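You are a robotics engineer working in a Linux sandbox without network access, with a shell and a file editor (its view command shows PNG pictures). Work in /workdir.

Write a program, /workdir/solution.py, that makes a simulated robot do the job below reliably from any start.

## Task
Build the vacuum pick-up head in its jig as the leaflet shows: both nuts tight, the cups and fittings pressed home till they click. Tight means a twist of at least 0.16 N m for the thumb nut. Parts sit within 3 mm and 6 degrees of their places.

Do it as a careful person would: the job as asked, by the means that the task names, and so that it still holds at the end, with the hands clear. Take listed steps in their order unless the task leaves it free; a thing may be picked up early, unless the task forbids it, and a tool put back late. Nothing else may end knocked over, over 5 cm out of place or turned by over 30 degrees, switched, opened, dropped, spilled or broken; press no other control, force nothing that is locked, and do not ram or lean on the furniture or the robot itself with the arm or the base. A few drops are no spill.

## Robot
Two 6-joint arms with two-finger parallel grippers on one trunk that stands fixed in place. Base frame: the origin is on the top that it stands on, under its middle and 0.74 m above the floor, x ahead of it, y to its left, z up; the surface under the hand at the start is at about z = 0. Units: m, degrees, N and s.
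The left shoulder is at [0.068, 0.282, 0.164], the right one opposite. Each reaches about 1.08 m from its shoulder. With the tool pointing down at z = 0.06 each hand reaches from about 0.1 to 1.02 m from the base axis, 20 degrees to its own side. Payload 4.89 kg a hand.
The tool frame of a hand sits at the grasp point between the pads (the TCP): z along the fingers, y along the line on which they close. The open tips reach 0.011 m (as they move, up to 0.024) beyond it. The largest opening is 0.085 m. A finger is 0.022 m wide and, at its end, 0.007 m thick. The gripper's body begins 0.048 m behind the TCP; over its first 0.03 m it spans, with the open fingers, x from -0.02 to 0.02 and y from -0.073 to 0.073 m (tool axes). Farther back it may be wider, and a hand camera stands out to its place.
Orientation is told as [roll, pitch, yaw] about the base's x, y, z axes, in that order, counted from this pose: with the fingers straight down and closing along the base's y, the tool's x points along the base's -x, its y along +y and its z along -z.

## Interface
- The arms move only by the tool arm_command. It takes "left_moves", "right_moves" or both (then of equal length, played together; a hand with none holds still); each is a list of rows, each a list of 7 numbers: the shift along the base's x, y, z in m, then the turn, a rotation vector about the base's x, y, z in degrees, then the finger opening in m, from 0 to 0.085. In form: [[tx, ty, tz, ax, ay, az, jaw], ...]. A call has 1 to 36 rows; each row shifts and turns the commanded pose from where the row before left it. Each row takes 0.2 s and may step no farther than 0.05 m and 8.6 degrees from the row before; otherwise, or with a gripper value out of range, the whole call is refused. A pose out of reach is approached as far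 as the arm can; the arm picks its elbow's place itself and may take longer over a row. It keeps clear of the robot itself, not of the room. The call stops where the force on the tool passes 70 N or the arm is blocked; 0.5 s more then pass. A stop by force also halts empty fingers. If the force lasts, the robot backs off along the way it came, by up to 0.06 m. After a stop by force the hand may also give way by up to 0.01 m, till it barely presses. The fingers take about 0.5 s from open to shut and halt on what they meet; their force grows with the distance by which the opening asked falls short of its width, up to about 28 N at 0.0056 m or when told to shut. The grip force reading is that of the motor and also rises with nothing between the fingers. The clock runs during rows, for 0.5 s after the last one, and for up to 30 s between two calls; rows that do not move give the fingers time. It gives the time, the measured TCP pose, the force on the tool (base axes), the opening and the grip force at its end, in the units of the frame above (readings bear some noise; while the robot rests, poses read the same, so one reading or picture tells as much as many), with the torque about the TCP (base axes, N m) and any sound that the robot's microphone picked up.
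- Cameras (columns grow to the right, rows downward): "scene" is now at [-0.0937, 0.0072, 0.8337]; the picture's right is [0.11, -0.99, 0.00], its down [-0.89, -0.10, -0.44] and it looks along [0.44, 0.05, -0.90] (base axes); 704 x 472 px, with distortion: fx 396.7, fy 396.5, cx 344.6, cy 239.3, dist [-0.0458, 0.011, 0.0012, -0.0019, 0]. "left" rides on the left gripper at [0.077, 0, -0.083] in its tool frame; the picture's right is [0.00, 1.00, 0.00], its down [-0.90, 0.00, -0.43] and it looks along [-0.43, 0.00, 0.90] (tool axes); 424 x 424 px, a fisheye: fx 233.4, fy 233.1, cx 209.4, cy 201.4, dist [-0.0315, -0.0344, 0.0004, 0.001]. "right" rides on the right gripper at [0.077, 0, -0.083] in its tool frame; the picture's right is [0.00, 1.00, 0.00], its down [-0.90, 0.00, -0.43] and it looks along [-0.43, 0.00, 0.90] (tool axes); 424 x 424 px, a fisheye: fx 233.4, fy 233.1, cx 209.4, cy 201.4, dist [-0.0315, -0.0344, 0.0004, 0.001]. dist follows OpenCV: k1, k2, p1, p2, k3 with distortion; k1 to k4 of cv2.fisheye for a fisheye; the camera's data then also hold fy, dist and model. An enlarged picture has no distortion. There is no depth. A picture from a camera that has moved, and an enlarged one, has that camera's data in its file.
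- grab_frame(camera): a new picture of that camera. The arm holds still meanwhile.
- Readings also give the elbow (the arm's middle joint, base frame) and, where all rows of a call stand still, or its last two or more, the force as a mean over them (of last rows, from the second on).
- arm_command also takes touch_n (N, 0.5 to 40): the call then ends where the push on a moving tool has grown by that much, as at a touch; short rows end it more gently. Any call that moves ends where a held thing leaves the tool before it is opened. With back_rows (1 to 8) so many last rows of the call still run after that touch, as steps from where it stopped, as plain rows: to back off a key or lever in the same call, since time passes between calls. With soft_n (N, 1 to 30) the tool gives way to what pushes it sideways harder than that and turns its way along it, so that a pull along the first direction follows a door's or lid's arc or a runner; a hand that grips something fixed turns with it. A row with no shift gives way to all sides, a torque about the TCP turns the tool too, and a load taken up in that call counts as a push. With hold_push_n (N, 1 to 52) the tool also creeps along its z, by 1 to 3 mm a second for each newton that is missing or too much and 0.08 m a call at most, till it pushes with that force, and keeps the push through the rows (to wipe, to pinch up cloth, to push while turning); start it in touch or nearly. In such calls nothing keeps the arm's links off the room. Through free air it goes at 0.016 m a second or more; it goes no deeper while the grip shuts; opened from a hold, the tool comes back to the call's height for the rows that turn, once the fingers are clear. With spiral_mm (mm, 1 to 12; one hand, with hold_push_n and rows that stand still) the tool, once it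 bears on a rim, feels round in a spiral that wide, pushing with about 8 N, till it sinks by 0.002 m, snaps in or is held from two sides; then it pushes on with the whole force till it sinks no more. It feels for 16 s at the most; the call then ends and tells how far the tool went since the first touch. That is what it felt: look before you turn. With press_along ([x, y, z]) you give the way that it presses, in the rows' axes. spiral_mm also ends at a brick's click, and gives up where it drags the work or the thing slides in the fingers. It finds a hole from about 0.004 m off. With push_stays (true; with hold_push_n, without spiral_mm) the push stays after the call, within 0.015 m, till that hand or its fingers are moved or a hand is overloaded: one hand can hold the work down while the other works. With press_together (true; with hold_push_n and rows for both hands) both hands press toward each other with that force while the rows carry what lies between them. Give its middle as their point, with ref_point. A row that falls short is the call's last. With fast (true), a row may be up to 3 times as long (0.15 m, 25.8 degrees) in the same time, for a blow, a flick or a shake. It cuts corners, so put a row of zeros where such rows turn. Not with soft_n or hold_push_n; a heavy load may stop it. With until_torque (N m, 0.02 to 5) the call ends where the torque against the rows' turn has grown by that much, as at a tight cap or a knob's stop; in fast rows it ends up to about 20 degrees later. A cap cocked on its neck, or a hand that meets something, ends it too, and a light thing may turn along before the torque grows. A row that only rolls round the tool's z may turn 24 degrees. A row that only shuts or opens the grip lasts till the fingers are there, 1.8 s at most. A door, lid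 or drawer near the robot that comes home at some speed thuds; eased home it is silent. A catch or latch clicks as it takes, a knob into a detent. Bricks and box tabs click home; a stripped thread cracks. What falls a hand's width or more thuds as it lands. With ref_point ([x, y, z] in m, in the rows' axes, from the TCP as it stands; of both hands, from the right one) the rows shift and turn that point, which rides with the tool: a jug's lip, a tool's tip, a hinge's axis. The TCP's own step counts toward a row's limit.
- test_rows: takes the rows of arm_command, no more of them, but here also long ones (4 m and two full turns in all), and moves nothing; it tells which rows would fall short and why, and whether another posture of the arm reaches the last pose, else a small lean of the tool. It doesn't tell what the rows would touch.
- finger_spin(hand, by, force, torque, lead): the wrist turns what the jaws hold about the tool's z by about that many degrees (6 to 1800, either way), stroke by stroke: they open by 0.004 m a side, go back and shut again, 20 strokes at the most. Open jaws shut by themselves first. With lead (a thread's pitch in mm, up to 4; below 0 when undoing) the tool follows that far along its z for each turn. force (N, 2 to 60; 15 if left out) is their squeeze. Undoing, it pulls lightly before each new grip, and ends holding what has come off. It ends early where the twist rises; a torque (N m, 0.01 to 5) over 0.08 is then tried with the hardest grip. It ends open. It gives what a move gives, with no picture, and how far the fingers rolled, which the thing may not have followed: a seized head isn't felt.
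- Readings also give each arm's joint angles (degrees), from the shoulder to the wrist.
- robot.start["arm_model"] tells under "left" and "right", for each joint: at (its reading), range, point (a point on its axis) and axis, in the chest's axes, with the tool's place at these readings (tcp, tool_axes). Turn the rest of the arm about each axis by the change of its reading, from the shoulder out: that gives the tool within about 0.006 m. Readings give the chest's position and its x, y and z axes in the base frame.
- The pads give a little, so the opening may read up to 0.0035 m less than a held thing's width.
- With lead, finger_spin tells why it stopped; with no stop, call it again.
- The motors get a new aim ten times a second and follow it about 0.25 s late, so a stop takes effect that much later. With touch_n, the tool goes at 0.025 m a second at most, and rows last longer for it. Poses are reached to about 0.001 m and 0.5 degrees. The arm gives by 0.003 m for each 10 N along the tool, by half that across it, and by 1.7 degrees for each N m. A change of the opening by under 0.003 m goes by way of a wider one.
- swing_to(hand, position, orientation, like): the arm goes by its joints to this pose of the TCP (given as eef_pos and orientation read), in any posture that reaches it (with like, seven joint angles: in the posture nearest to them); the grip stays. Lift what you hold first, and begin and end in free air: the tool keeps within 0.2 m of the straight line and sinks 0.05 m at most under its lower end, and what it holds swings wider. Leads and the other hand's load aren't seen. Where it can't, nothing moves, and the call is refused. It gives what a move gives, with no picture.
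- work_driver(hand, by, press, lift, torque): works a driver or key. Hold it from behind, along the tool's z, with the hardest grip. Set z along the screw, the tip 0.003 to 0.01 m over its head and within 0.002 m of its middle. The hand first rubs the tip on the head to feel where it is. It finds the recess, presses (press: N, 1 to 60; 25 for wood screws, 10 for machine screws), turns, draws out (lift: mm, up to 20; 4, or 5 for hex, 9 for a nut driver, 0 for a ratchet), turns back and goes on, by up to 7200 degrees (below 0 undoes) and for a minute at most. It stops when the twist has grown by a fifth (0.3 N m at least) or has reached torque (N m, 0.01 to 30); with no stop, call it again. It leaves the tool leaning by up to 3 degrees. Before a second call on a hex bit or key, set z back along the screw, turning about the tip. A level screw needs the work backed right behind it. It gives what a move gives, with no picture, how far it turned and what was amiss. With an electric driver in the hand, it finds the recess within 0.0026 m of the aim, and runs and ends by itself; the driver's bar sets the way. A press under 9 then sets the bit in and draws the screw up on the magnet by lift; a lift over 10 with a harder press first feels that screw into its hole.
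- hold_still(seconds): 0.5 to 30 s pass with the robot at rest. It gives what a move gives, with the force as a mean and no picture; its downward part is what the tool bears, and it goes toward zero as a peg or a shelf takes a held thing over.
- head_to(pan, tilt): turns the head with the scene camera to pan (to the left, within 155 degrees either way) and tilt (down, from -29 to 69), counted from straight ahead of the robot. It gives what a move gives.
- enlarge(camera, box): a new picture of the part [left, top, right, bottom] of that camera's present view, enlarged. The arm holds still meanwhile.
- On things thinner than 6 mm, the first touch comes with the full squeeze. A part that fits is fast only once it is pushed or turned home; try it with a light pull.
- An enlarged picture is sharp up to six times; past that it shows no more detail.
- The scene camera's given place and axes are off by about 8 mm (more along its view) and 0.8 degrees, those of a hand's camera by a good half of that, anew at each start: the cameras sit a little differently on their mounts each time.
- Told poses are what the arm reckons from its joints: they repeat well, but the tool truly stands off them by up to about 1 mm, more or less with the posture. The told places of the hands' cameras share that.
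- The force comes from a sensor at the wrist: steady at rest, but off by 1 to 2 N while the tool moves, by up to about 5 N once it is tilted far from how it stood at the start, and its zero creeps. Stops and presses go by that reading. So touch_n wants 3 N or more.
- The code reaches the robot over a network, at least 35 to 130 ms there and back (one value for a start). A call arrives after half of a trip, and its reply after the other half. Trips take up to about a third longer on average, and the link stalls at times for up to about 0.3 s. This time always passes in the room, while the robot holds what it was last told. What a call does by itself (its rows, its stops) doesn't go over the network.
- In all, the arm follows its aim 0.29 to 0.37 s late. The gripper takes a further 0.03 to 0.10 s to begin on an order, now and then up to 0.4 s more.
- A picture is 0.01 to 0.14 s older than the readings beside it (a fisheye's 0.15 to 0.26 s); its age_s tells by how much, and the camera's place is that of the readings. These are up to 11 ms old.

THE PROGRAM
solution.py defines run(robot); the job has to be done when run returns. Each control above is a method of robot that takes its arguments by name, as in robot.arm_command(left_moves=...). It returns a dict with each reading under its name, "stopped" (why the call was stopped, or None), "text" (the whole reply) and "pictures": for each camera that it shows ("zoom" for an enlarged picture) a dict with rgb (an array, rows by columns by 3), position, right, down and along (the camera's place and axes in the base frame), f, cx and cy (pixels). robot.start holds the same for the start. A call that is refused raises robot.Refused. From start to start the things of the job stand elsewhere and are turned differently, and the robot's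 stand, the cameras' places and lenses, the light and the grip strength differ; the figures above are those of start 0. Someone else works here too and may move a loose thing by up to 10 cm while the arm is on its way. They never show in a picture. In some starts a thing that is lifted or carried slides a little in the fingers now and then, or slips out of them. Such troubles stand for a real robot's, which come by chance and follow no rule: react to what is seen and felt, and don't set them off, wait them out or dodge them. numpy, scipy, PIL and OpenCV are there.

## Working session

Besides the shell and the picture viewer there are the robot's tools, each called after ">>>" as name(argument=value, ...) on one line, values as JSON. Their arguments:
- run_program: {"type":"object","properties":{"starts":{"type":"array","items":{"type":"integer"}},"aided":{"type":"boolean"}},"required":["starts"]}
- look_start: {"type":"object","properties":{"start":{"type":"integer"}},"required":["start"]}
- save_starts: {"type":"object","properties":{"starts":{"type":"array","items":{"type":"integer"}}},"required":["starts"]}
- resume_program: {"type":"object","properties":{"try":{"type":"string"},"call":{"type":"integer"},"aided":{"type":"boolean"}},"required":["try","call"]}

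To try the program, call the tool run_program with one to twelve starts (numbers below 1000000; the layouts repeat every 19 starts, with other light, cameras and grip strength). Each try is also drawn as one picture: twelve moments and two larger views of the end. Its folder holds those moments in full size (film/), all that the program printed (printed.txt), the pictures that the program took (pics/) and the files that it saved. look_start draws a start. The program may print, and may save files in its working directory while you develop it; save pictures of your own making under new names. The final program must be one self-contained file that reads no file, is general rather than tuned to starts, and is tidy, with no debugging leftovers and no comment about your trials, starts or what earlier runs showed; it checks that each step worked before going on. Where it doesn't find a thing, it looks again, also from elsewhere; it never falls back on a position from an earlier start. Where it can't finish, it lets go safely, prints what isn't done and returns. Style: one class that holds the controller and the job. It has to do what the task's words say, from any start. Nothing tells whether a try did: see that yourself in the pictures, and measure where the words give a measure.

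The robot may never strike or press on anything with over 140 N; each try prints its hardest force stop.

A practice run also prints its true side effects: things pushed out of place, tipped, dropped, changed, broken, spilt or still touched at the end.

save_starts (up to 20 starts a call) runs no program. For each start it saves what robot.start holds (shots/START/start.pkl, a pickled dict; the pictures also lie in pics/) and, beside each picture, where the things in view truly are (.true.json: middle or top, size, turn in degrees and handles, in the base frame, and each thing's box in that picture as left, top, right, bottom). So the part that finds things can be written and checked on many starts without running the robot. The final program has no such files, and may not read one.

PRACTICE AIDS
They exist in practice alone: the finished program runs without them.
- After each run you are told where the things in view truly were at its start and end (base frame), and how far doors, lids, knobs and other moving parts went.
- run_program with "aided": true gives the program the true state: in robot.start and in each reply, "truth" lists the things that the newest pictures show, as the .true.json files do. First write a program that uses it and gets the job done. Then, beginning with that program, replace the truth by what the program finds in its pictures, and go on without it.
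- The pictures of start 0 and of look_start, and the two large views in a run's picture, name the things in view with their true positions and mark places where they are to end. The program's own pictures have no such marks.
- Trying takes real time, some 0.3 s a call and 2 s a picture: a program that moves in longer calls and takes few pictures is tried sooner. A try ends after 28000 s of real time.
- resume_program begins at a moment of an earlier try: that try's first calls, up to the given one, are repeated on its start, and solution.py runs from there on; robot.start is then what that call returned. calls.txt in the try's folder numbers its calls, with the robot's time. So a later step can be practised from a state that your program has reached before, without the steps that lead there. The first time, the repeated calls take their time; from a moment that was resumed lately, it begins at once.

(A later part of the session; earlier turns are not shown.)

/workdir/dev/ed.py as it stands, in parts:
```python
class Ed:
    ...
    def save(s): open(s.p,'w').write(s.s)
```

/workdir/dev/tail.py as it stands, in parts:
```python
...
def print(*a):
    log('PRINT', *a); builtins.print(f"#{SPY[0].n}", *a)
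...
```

>>> run_program(starts=[47,48,49,50,51,52,53,54,55,56])

```text
start 47: the program ran to its end; ended at 1023 s after 476 calls; force stops 0; side effects: none; picture: runs/025_start47/film.png
truly, at the start (base frame, m): vacuum manifold middle [0.405, 0.267, 0.021], turned -71.0 degrees; cover plate middle [0.436, -0.169, 0.017], turned -88.0 degrees; stem buffer middle [0.093, 0.236, 0.018], turned -100.0 degrees; cup stem middle [0.144, 0.227, 0.028], turned -100.0 degrees; stem buffer middle [0.085, 0.19, 0.018], turned -100.0 degrees; cup stem middle [0.136, 0.181, 0.028], turned -100.0 degrees; suction cup middle [0.188, -0.182, 0.022], turned -103.0 degrees; suction cup middle [0.178, -0.227, 0.022], turned -103.0 degrees; suction cup middle [0.167, -0.272, 0.022], turned -103.0 degrees; suction cup middle [0.157, -0.317, 0.022], turned -103.0 degrees; air fitting middle [0.218, -0.283, 0.021], turned -103.0 degrees; air fitting middle [0.239, -0.194, 0.021], turned -103.0 degrees; vacuum sensor middle [0.208, -0.328, 0.027], turned -103.0 degrees; exhaust silencer middle [0.228, -0.238, 0.027], turned -103.0 degrees; thumb nut middle [0.314, 0.059, 0.008], turned -98.0 degrees; thumb nut middle [0.359, 0.013, 0.008], turned -101.0 degrees
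truly, at the end (base frame, m): vacuum manifold middle [0.237, 0.034, 0.029], turned -90.0 degrees; cover plate middle [0.225, 0.034, 0.037], turned -90.0 degrees; cup stem middle [0.224, -0.026, 0.046], turned 128.0 degrees; cup stem middle [0.225, 0.014, 0.046], turned 135.0 degrees; suction cup middle [0.225, 0.094, 0.068], turned -106.0 degrees; suction cup middle [0.225, 0.054, 0.068], turned -105.0 degrees; suction cup middle [0.225, 0.014, 0.068], turned 33.0 degrees; suction cup middle [0.224, -0.026, 0.068], turned 30.0 degrees; air fitting middle [0.254, 0.088, 0.041], turned -90.0 degrees; air fitting middle [0.254, 0.052, 0.041], turned -91.0 degrees; vacuum sensor middle [0.254, 0.016, 0.047], turned 44.0 degrees; exhaust silencer middle [0.254, -0.02, 0.047], turned -91.0 degrees; thumb nut middle [0.225, -0.066, 0.047], turned -122.0 degrees; thumb nut middle [0.225, 0.134, 0.047], turned -126.0 degrees; fitting board middle [0.198, -0.255, 0.007], turned -103.0 degrees; plate rest middle [0.436, -0.169, 0.007], turned -88.0 degrees
The pick-up head is built.

start 48: the program ran to its end; ended at 1022 s after 451 calls; force stops 0; side effects: none; picture: runs/025_start48/film.png
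truly, at the start (base frame, m): vacuum manifold middle [0.425, 0.27, 0.021], turned -121.0 degrees; cover plate middle [0.358, -0.146, 0.017], turned -114.0 degrees; cup stem middle [0.171, 0.339, 0.028], turned -79.0 degrees; cup stem middle [0.18, 0.294, 0.028], turned -79.0 degrees; stem buffer middle [0.138, 0.239, 0.018], turned -79.0 degrees; cup stem middle [0.189, 0.249, 0.028], turned -79.0 degrees; stem buffer middle [0.147, 0.194, 0.018], turned -79.0 degrees; cup stem middle [0.198, 0.204, 0.028], turned -79.0 degrees; suction cup middle [0.109, -0.045, 0.022], turned -91.0 degrees; suction cup middle [0.108, -0.091, 0.022], turned -91.0 degrees; suction cup middle [0.107, -0.137, 0.022], turned -91.0 degrees; suction cup middle [0.107, -0.183, 0.022], turned -91.0 degrees; air fitting middle [0.159, -0.138, 0.021], turned -91.0 degrees; air fitting middle [0.161, -0.046, 0.021], turned -91.0 degrees; vacuum sensor middle [0.159, -0.184, 0.027], turned -91.0 degrees; exhaust silencer middle [0.16, -0.092, 0.027], turned -91.0 degrees
truly, at the end (base frame, m): vacuum manifold middle [0.237, 0.035, 0.029], turned -90.0 degrees; cover plate middle [0.225, 0.035, 0.037], turned -90.0 degrees; cup stem middle [0.225, -0.025, 0.046], turned 137.0 degrees; cup stem middle [0.225, 0.055, 0.046], turned 150.0 degrees; cup stem middle [0.225, 0.015, 0.046], turned -75.0 degrees; cup stem middle [0.225, 0.095, 0.046], turned -76.0 degrees; suction cup middle [0.225, 0.055, 0.068], turned 106.0 degrees; suction cup middle [0.225, 0.095, 0.068], turned 136.0 degrees; suction cup middle [0.225, 0.015, 0.068], turned 136.0 degrees; suction cup middle [0.225, -0.025, 0.068], turned -89.0 degrees; air fitting middle [0.254, 0.09, 0.041], turned -89.0 degrees; air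 fitting middle [0.254, 0.054, 0.041], turned 90.0 degrees; vacuum sensor middle [0.254, 0.018, 0.047], turned -90.0 degrees; exhaust silencer middle [0.254, -0.018, 0.047], turned 121.0 degrees; thumb nut middle [0.225, 0.135, 0.047], turned -143.0 degrees; thumb nut middle [0.225, -0.065, 0.047], turned -126.0 degrees
The pick-up head is built.

start 49: the program ran to its end; ended at 1151 s after 555 calls; force stops 0; side effects: none; picture: runs/025_start49/film.png
truly, at the start (base frame, m): vacuum manifold middle [0.456, 0.171, 0.021], turned -104.0 degrees; cover plate middle [0.408, -0.227, 0.017], turned -104.0 degrees; stem buffer middle [0.289, 0.422, 0.018], turned -126.0 degrees; cup stem middle [0.331, 0.391, 0.028], turned -126.0 degrees; stem buffer middle [0.262, 0.385, 0.018], turned -126.0 degrees; cup stem middle [0.303, 0.354, 0.028], turned -126.0 degrees; stem buffer middle [0.234, 0.348, 0.018], turned -126.0 degrees; cup stem middle [0.276, 0.317, 0.028], turned -126.0 degrees; stem buffer middle [0.207, 0.31, 0.018], turned -126.0 degrees; cup stem middle [0.249, 0.28, 0.028], turned -126.0 degrees; suction cup middle [0.088, -0.141, 0.022], turned -55.0 degrees; suction cup middle [0.115, -0.178, 0.022], turned -55.0 degrees; suction cup middle [0.142, -0.216, 0.022], turned -55.0 degrees; suction cup middle [0.168, -0.254, 0.022], turned -55.0 degrees; air fitting middle [0.184, -0.186, 0.021], turned -55.0 degrees; air fitting middle [0.131, -0.111, 0.021], turned -55.0 degrees
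truly, at the end (base frame, m): vacuum manifold middle [0.237, 0.035, 0.029], turned -90.0 degrees; cover plate middle [0.225, 0.035, 0.037], turned -90.0 degrees; stem buffer middle [0.224, -0.025, 0.02], turned -124.0 degrees; cup stem middle [0.224, -0.026, 0.046], turned -122.0 degrees; stem buffer middle [0.225, 0.015, 0.02], turned -123.0 degrees; cup stem middle [0.225, 0.094, 0.046], turned -122.0 degrees; stem buffer middle [0.225, 0.054, 0.02], turned 78.0 degrees; cup stem middle [0.226, 0.015, 0.046], turned -121.0 degrees; stem buffer middle [0.226, 0.094, 0.02], turned 92.0 degrees; cup stem middle [0.225, 0.054, 0.046], turned -123.0 degrees; suction cup middle [0.225, 0.054, 0.068], turned 180.0 degrees; suction cup middle [0.225, 0.094, 0.068], turned -61.0 degrees; suction cup middle [0.226, 0.015, 0.068], turned -60.0 degrees; suction cup middle [0.224, -0.026, 0.068], turned -60.0 degrees; air fitting middle [0.254, 0.088, 0.041], turned -31.0 degrees; air fitting middle [0.254, 0.052, 0.041], turned 149.0 degrees
The pick-up head is built.

start 50: the program ran to its end; ended at 1035 s after 462 calls; force stops 0; side effects: none; picture: runs/025_start50/film.png
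truly, at the start (base frame, m): vacuum manifold middle [0.478, 0.236, 0.021], turned -89.0 degrees; cover plate middle [0.442, -0.093, 0.017], turned -73.0 degrees; stem buffer middle [0.267, 0.382, 0.018], turned -87.0 degrees; cup stem middle [0.319, 0.384, 0.028], turned -87.0 degrees; stem buffer middle [0.269, 0.336, 0.018], turned -87.0 degrees; cup stem middle [0.321, 0.338, 0.028], turned -87.0 degrees; stem buffer middle [0.271, 0.29, 0.018], turned -87.0 degrees; cup stem middle [0.323, 0.292, 0.028], turned -87.0 degrees; stem buffer middle [0.274, 0.244, 0.018], turned -87.0 degrees; cup stem middle [0.325, 0.246, 0.028], turned -87.0 degrees; suction cup middle [0.11, -0.181, 0.022], turned -78.0 degrees; suction cup middle [0.119, -0.226, 0.022], turned -78.0 degrees; suction cup middle [0.129, -0.271, 0.022], turned -78.0 degrees; suction cup middle [0.139, -0.316, 0.022], turned -78.0 degrees; air fitting middle [0.18, -0.26, 0.021], turned -78.0 degrees; air fitting middle [0.161, -0.17, 0.021], turned -78.0 degrees
truly, at the end (base frame, m): vacuum manifold middle [0.237, 0.035, 0.029], turned -90.0 degrees; cover plate middle [0.225, 0.034, 0.037], turned -90.0 degrees; stem buffer middle [0.225, -0.025, 0.02], turned -86.0 degrees; cup stem middle [0.225, 0.055, 0.046], turned -92.0 degrees; stem buffer middle [0.225, 0.055, 0.02], turned -90.0 degrees; cup stem middle [0.225, -0.025, 0.046], turned -83.0 degrees; stem buffer middle [0.225, 0.015, 0.02], turned -91.0 degrees; cup stem middle [0.225, 0.014, 0.046], turned -93.0 degrees; stem buffer middle [0.225, 0.095, 0.02], turned -90.0 degrees; cup stem middle [0.225, 0.095, 0.046], turned -90.0 degrees; suction cup middle [0.225, 0.055, 0.068], turned -75.0 degrees; suction cup middle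 [0.225, 0.095, 0.068], turned -75.0 degrees; suction cup middle [0.225, 0.014, 0.068], turned 31.0 degrees; suction cup middle [0.225, -0.025, 0.068], turned 45.0 degrees; air fitting middle [0.254, 0.089, 0.041], turned -90.0 degrees; air fitting middle [0.254, 0.053, 0.041], turned -90.0 degrees
The pick-up head is built.

start 51: the program ran to its end; ended at 1062 s after 472 calls; force stops 0; side effects: none; picture: runs/025_start51/film.png
truly, at the start (base frame, m): vacuum manifold middle [0.47, 0.262, 0.021], turned -85.0 degrees; cover plate middle [0.461, -0.172, 0.017], turned -76.0 degrees; stem buffer middle [0.222, 0.409, 0.018], turned -107.0 degrees; cup stem middle [0.272, 0.394, 0.028], turned -107.0 degrees; stem buffer middle [0.208, 0.365, 0.018], turned -107.0 degrees; cup stem middle [0.258, 0.35, 0.028], turned -107.0 degrees; stem buffer middle [0.195, 0.321, 0.018], turned -107.0 degrees; cup stem middle [0.245, 0.306, 0.028], turned -107.0 degrees; stem buffer middle [0.182, 0.277, 0.018], turned -107.0 degrees; cup stem middle [0.232, 0.262, 0.028], turned -107.0 degrees; suction cup middle [0.092, -0.051, 0.022], turned -81.0 degrees; suction cup middle [0.099, -0.096, 0.022], turned -81.0 degrees; suction cup middle [0.106, -0.141, 0.022], turned -81.0 degrees; suction cup middle [0.113, -0.187, 0.022], turned -81.0 degrees; air fitting middle [0.157, -0.133, 0.021], turned -81.0 degrees; air fitting middle [0.143, -0.042, 0.021], turned -81.0 degrees
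truly, at the end (base frame, m): vacuum manifold middle [0.237, 0.035, 0.029], turned -90.0 degrees; cover plate middle [0.225, 0.035, 0.037], turned -90.0 degrees; stem buffer middle [0.225, -0.025, 0.02], turned 80.0 degrees; cup stem middle [0.225, 0.055, 0.046], turned -105.0 degrees; stem buffer middle [0.225, 0.096, 0.02], turned 88.0 degrees; cup stem middle [0.225, -0.025, 0.046], turned -106.0 degrees; stem buffer middle [0.225, 0.015, 0.02], turned 104.0 degrees; cup stem middle [0.225, 0.015, 0.046], turned -100.0 degrees; suction cup middle [0.225, -0.025, 0.068], turned 134.0 degrees; suction cup middle [0.225, 0.095, 0.068], turned 149.0 degrees; suction cup middle [0.225, 0.055, 0.068], turned 149.0 degrees; suction cup middle [0.225, 0.015, 0.068], turned -76.0 degrees; air fitting middle [0.254, 0.089, 0.041], turned -91.0 degrees; air fitting middle [0.254, 0.053, 0.041], turned 89.0 degrees; vacuum sensor middle [0.254, 0.017, 0.047], turned -77.0 degrees; exhaust silencer middle [0.254, -0.019, 0.047], turned 149.0 degrees
nut: it is not where it was
The pick-up head is built.

start 52: the program ran to its end; ended at 1051 s after 493 calls; force stops 0; side effects: none; picture: runs/025_start52/film.png
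truly, at the start (base frame, m): vacuum manifold middle [0.415, 0.318, 0.021], turned -114.0 degrees; cover plate middle [0.364, -0.258, 0.017], turned -100.0 degrees; stem buffer middle [0.244, 0.363, 0.018], turned -105.0 degrees; cup stem middle [0.294, 0.349, 0.028], turned -105.0 degrees; stem buffer middle [0.232, 0.318, 0.018], turned -105.0 degrees; cup stem middle [0.283, 0.305, 0.028], turned -105.0 degrees; stem buffer middle [0.221, 0.274, 0.018], turned -105.0 degrees; cup stem middle [0.271, 0.26, 0.028], turned -105.0 degrees; stem buffer middle [0.209, 0.229, 0.018], turned -105.0 degrees; cup stem middle [0.259, 0.216, 0.028], turned -105.0 degrees; suction cup middle [0.15, -0.164, 0.022], turned -116.0 degrees; suction cup middle [0.129, -0.206, 0.022], turned -116.0 degrees; suction cup middle [0.109, -0.247, 0.022], turned -116.0 degrees; suction cup middle [0.089, -0.288, 0.022], turned -116.0 degrees; air fitting middle [0.156, -0.27, 0.021], turned -116.0 degrees; air fitting middle [0.196, -0.187, 0.021], turned -116.0 degrees
truly, at the end (base frame, m): vacuum manifold middle [0.237, 0.035, 0.029], turned -90.0 degrees; cover plate middle [0.225, 0.035, 0.037], turned -90.0 degrees; stem buffer middle [0.225, -0.024, 0.02], turned -101.0 degrees; cup stem middle [0.225, -0.025, 0.046], turned -104.0 degrees; stem buffer middle [0.225, 0.015, 0.02], turned -102.0 degrees; cup stem middle [0.225, 0.015, 0.046], turned -105.0 degrees; stem buffer middle [0.225, 0.056, 0.02], turned -102.0 degrees; cup stem middle [0.225, 0.095, 0.046], turned -101.0 degrees; stem buffer middle [0.225, 0.095, 0.02], turned -100.0 degrees; cup stem middle [0.225, 0.055, 0.046], turned -104.0 degrees; suction cup middle [0.225, 0.095, 0.068], turned -135.0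 degrees; suction cup middle [0.225, 0.055, 0.068], turned -149.0 degrees; suction cup middle [0.225, 0.015, 0.068], turned -13.0 degrees; suction cup middle [0.225, -0.025, 0.068], turned -9.0 degrees; air fitting middle [0.254, 0.089, 0.041], turned 31.0 degrees; vacuum sensor middle [0.254, 0.017, 0.047], turned 14.0 degrees
cup: it is not where it was
The pick-up head is built.

start 53: the program ran to its end; ended at 987 s after 438 calls; force stops 0; side effects: none; picture: runs/025_start53/film.png
truly, at the start (base frame, m): vacuum manifold middle [0.408, 0.326, 0.021], turned -67.0 degrees; cover plate middle [0.372, -0.218, 0.017], turned -104.0 degrees; cup stem middle [0.151, 0.301, 0.028], turned -94.0 degrees; stem buffer middle [0.096, 0.259, 0.018], turned -94.0 degrees; cup stem middle [0.148, 0.255, 0.028], turned -94.0 degrees; stem buffer middle [0.092, 0.213, 0.018], turned -94.0 degrees; cup stem middle [0.144, 0.209, 0.028], turned -94.0 degrees; stem buffer middle [0.089, 0.167, 0.018], turned -94.0 degrees; cup stem middle [0.141, 0.163, 0.028], turned -94.0 degrees; suction cup middle [0.22, -0.141, 0.022], turned -96.0 degrees; suction cup middle [0.215, -0.186, 0.022], turned -96.0 degrees; suction cup middle [0.211, -0.232, 0.022], turned -96.0 degrees; suction cup middle [0.206, -0.278, 0.022], turned -96.0 degrees; air fitting middle [0.262, -0.237, 0.021], turned -96.0 degrees; air fitting middle [0.272, -0.146, 0.021], turned -96.0 degrees; vacuum sensor middle [0.258, -0.283, 0.027], turned -96.0 degrees
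truly, at the end (base frame, m): vacuum manifold middle [0.237, 0.035, 0.029], turned -90.0 degrees; cover plate middle [0.225, 0.035, 0.037], turned -90.0 degrees; cup stem middle [0.225, -0.026, 0.046], turned 136.0 degrees; cup stem middle [0.225, 0.015, 0.046], turned -90.0 degrees; suction cup middle [0.224, 0.055, 0.068], turned -90.0 degrees; suction cup middle [0.225, 0.095, 0.068], turned -90.0 degrees; suction cup middle [0.225, 0.015, 0.068], turned -90.0 degrees; suction cup middle [0.225, -0.026, 0.068], turned -90.0 degrees; air fitting middle [0.254, 0.089, 0.041], turned -90.0 degrees; air fitting middle [0.254, 0.053, 0.041], turned -90.0 degrees; vacuum sensor middle [0.254, 0.017, 0.047], turned -90.0 degrees; exhaust silencer middle [0.254, -0.019, 0.047], turned -90.0 degrees; thumb nut middle [0.225, 0.135, 0.047], turned -129.0 degrees; thumb nut middle [0.225, -0.065, 0.047], turned -111.0 degrees; fitting board middle [0.239, -0.212, 0.007], turned -96.0 degrees; plate rest middle [0.372, -0.218, 0.007], turned -104.0 degrees
The pick-up head is built.

start 54: the program ran to its end; ended at 1109 s after 521 calls; force stops 0; side effects: none; picture: runs/025_start54/film.png
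truly, at the start (base frame, m): vacuum manifold middle [0.433, 0.255, 0.021], turned -65.0 degrees; cover plate middle [0.418, -0.183, 0.017], turned -82.0 degrees; stem buffer middle [0.199, 0.374, 0.018], turned -71.0 degrees; cup stem middle [0.248, 0.39, 0.028], turned -71.0 degrees; stem buffer middle [0.214, 0.33, 0.018], turned -71.0 degrees; cup stem middle [0.263, 0.347, 0.028], turned -71.0 degrees; stem buffer middle [0.229, 0.287, 0.018], turned -71.0 degrees; cup stem middle [0.278, 0.303, 0.028], turned -71.0 degrees; stem buffer middle [0.244, 0.243, 0.018], turned -71.0 degrees; cup stem middle [0.293, 0.26, 0.028], turned -71.0 degrees; suction cup middle [0.186, -0.203, 0.022], turned -97.0 degrees; suction cup middle [0.181, -0.249, 0.022], turned -97.0 degrees; suction cup middle [0.175, -0.294, 0.022], turned -97.0 degrees; suction cup middle [0.169, -0.34, 0.022], turned -97.0 degrees; air fitting middle [0.226, -0.301, 0.021], turned -97.0 degrees; air fitting middle [0.238, -0.21, 0.021], turned -97.0 degrees
truly, at the end (base frame, m): vacuum manifold middle [0.237, 0.035, 0.029], turned -90.0 degrees; cover plate middle [0.224, 0.035, 0.037], turned -90.0 degrees; stem buffer middle [0.224, -0.025, 0.02], turned 126.0 degrees; cup stem middle [0.225, -0.025, 0.046], turned -76.0 degrees; stem buffer middle [0.224, 0.015, 0.02], turned 134.0 degrees; cup stem middle [0.225, 0.095, 0.046], turned -75.0 degrees; stem buffer middle [0.225, 0.055, 0.02], turned -79.0 degrees; cup stem middle [0.224, 0.015, 0.046], turned -75.0 degrees; stem buffer middle [0.225, 0.094, 0.02], turned -78.0 degrees; cup stem middle [0.225, 0.055, 0.046], turned -76.0 degrees; suction cup middle [0.225, 0.055, 0.068], turned -90.0 degrees; suction cup middle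 [0.224, 0.015, 0.068], turned -90.0 degrees; suction cup middle [0.225, 0.095, 0.068], turned 30.0 degrees; suction cup middle [0.225, -0.025, 0.068], turned 24.0 degrees; air fitting middle [0.254, 0.089, 0.041], turned -89.0 degrees; air fitting middle [0.254, 0.053, 0.041], turned -90.0 degrees
cover: it slipped out of the fingers
cup: it has shifted in the fingers
The pick-up head is built.

start 55: the program ran to its end; ended at 1080 s after 503 calls; force stops 0; side effects: none; picture: runs/025_start55/film.png
truly, at the start (base frame, m): vacuum manifold middle [0.381, 0.306, 0.021], turned -96.0 degrees; cover plate middle [0.371, -0.188, 0.017], turned -83.0 degrees; cup stem middle [0.224, 0.412, 0.028], turned -69.0 degrees; stem buffer middle [0.192, 0.351, 0.018], turned -69.0 degrees; cup stem middle [0.241, 0.369, 0.028], turned -69.0 degrees; stem buffer middle [0.209, 0.308, 0.018], turned -69.0 degrees; cup stem middle [0.257, 0.326, 0.028], turned -69.0 degrees; stem buffer middle [0.225, 0.265, 0.018], turned -69.0 degrees; cup stem middle [0.274, 0.283, 0.028], turned -69.0 degrees; suction cup middle [0.204, -0.137, 0.022], turned -124.0 degrees; suction cup middle [0.178, -0.175, 0.022], turned -124.0 degrees; suction cup middle [0.152, -0.213, 0.022], turned -124.0 degrees; suction cup middle [0.127, -0.251, 0.022], turned -124.0 degrees; air fitting middle [0.195, -0.242, 0.021], turned -124.0 degrees; air fitting middle [0.247, -0.166, 0.021], turned -124.0 degrees; vacuum sensor middle [0.17, -0.28, 0.027], turned -124.0 degrees
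truly, at the end (base frame, m): vacuum manifold middle [0.237, 0.036, 0.029], turned -90.0 degrees; cover plate middle [0.225, 0.036, 0.037], turned -90.0 degrees; cup stem middle [0.225, -0.024, 0.046], turned 125.0 degrees; cup stem middle [0.225, 0.016, 0.046], turned 119.0 degrees; stem buffer middle [0.225, 0.056, 0.02], turned 146.0 degrees; cup stem middle [0.225, 0.056, 0.046], turned -78.0 degrees; stem buffer middle [0.225, 0.096, 0.02], turned -80.0 degrees; cup stem middle [0.225, 0.096, 0.046], turned -77.0 degrees; suction cup middle [0.225, 0.096, 0.068], turned -136.0 degrees; suction cup middle [0.225, 0.056, 0.068], turned -136.0 degrees; suction cup middle [0.225, 0.016, 0.068], turned -136.0 degrees; suction cup middle [0.225, -0.024, 0.068], turned -15.0 degrees; air fitting middle [0.254, 0.054, 0.041], turned -151.0 degrees; air fitting middle [0.254, 0.09, 0.041], turned -151.0 degrees; vacuum sensor middle [0.254, 0.018, 0.047], turned -1.0 degrees; exhaust silencer middle [0.254, -0.018, 0.047], turned -151.0 degrees
The pick-up head is built.

start 56: the program ran to its end; ended at 1039 s after 454 calls; force stops 0; side effects: none; picture: runs/025_start56/film.png
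truly, at the start (base frame, m): vacuum manifold middle [0.39, 0.328, 0.021], turned -97.0 degrees; cover plate middle [0.396, -0.228, 0.017], turned -67.0 degrees; stem buffer middle [0.189, 0.386, 0.018], turned -82.0 degrees; cup stem middle [0.241, 0.393, 0.028], turned -82.0 degrees; stem buffer middle [0.196, 0.34, 0.018], turned -82.0 degrees; cup stem middle [0.247, 0.348, 0.028], turned -82.0 degrees; stem buffer middle [0.203, 0.295, 0.018], turned -82.0 degrees; cup stem middle [0.254, 0.302, 0.028], turned -82.0 degrees; stem buffer middle [0.209, 0.249, 0.018], turned -82.0 degrees; cup stem middle [0.261, 0.257, 0.028], turned -82.0 degrees; suction cup middle [0.168, -0.159, 0.022], turned -113.0 degrees; suction cup middle [0.151, -0.201, 0.022], turned -113.0 degrees; suction cup middle [0.133, -0.244, 0.022], turned -113.0 degrees; suction cup middle [0.115, -0.286, 0.022], turned -113.0 degrees; air fitting middle [0.181, -0.264, 0.021], turned -113.0 degrees; air fitting middle [0.216, -0.179, 0.021], turned -113.0 degrees
truly, at the end (base frame, m): vacuum manifold middle [0.237, 0.035, 0.029], turned -90.0 degrees; cover plate middle [0.225, 0.034, 0.037], turned -90.0 degrees; stem buffer middle [0.225, -0.025, 0.02], turned 125.0 degrees; cup stem middle [0.226, 0.015, 0.046], turned 104.0 degrees; stem buffer middle [0.226, 0.095, 0.02], turned 131.0 degrees; cup stem middle [0.225, -0.025, 0.046], turned -76.0 degrees; stem buffer middle [0.226, 0.015, 0.02], turned 133.0 degrees; cup stem middle [0.226, 0.055, 0.046], turned -76.0 degrees; stem buffer middle [0.226, 0.055, 0.02], turned -79.0 degrees; cup stem middle [0.226, 0.095, 0.046], turned -78.0 degrees; suction cup middle [0.226, 0.095, 0.068], turned -104.0 degrees; suction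 cup middle [0.226, 0.055, 0.068], turned -121.0 degrees; suction cup middle [0.226, 0.015, 0.068], turned -105.0 degrees; suction cup middle [0.225, -0.025, 0.068], turned 1.0 degrees; air fitting middle [0.254, 0.089, 0.041], turned -90.0 degrees; air fitting middle [0.254, 0.053, 0.041], turned -90.0 degrees
The pick-up head is built.
```

```bash
cd /workdir; cmp solution.py main.py && echo same; wc -l solution.py; ls runs | tail -15; ls runs/025_start47 runs/025_start47/film
```

```text
same
1611 solution.py
023_start31
023_start32
023_start33
023_start34
024_start27
025_start47
025_start48
025_start49
025_start50
025_start51
025_start52
025_start53
025_start54
025_start55
025_start56
runs/025_start47:
calls.txt
film
film.png
pics
printed.txt
solution.py

runs/025_start47/film:
00_0s.png
01_44s.png
02_72s.png
03_106s.png
04_134s.png
05_196s.png
06_249s.png
07_349s.png
08_494s.png
09_772s.png
10_902s.png
11_1023s.png
```

View /workdir/runs/025_start47/film.png

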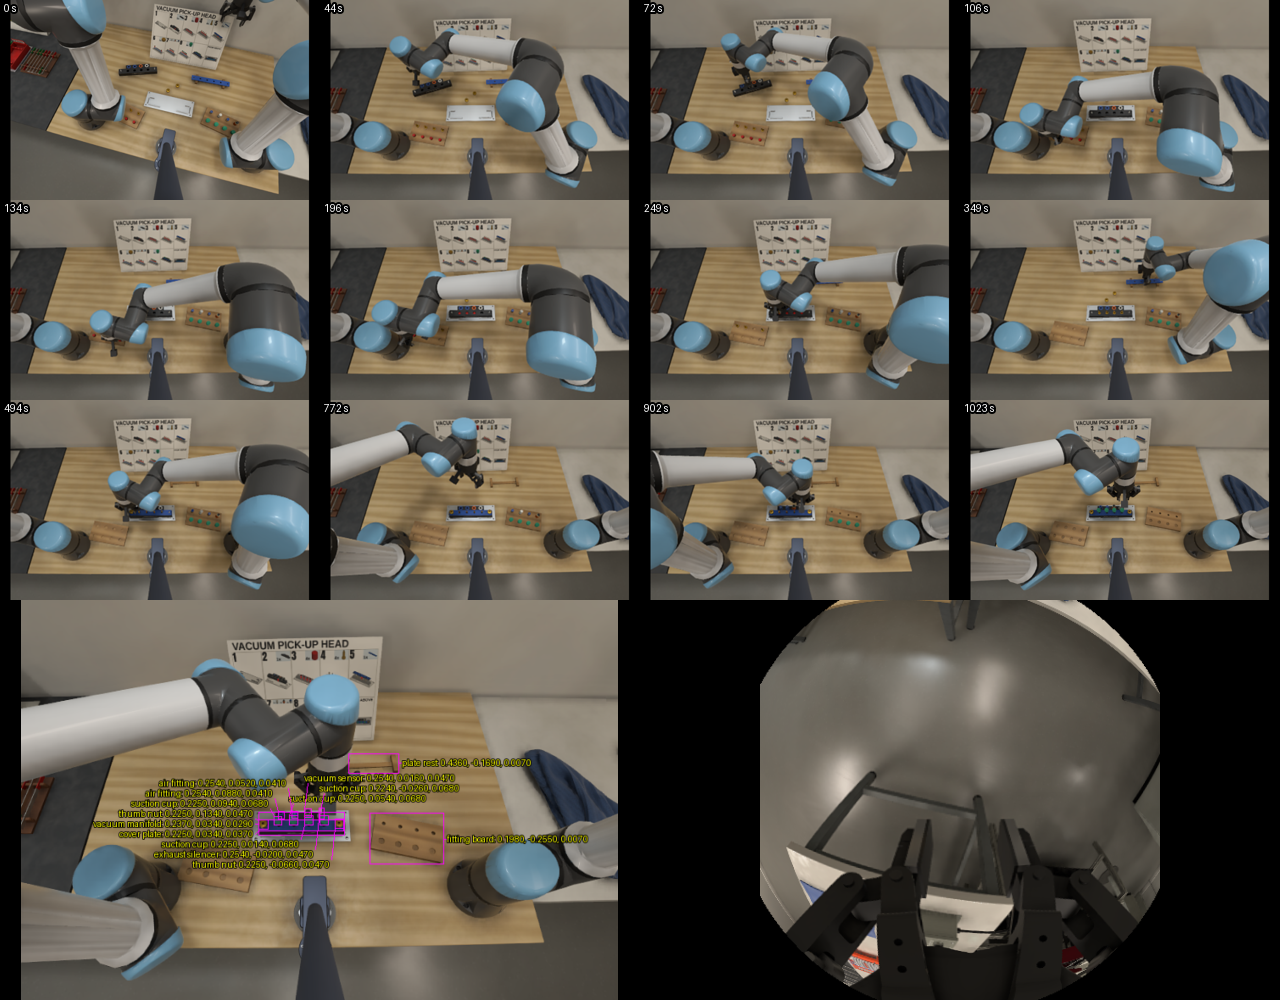

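```bash
cd /workdir; for s in 47 48 49 50 51 52 53 54 55 56; do echo == $s; cat runs/025_start$s/printed.txt | head -20; tail -2 runs/025_start$s/calls.txt | cut -c1-200; done; python3 -c "
from PIL import Image
print(Image.open('runs/025_start47/film.png').size, Image.open('runs/025_start47/film/11_1023s.png').size)"
```

```text
== 47
The pick-up head is built.
475 1022.0 s enlarge
476 1023.4 s arm_command
== 48
The pick-up head is built.
450 1020.7 s enlarge
451 1022.1 s arm_command
== 49
The pick-up head is built.
554 1149.2 s enlarge
555 1150.5 s arm_command
== 50
The pick-up head is built.
461 1033.7 s enlarge
462 1035.2 s arm_command
== 51
nut: it is not where it was
The pick-up head is built.
471 1060.8 s enlarge
472 1062.2 s arm_command
== 52
cup: it is not where it was
The pick-up head is built.
492 1049.4 s enlarge
493 1050.8 s arm_command
== 53
The pick-up head is built.
437 985.9 s enlarge
438 987.2 s arm_command
== 54
cover: it slipped out of the fingers
cup: it has shifted in the fingers
The pick-up head is built.
520 1107.4 s enlarge
521 1108.8 s arm_command
== 55
The pick-up head is built.
502 1078.2 s enlarge
503 1079.6 s arm_command
== 56
The pick-up head is built.
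453 1037.1 s enlarge
454 1038.5 s arm_command
(1280, 1000) (640, 400)
```

```bash
cd /workdir; python3 - <<'E'
from PIL import Image
import glob
ims=[Image.open(f'runs/025_start{s}/film.png').crop((20,600,620,1000)).resize((900,600),Image.LANCZOS) for s in range(48,57)]
for k,(a,b) in enumerate([(0,4),(4,8),(8,9)]):
    sub=ims[a:b]
    W=Image.new('RGB',(1800,600*((len(sub)+1)//2)))
    for i,im in enumerate(sub): W.paste(im,((i%2)*900,(i//2)*600))
    W.save(f'/tmp/end{k}.png')
E
ls runs/025_start48/pics | tail -12
```

```text
476_zoom.json
476_zoom.png
482_zoom.json
482_zoom.png
485_zoom.json
485_zoom.png
493_zoom.json
493_zoom.png
494_zoom.json
494_zoom.png
500_zoom.json
500_zoom.png
```

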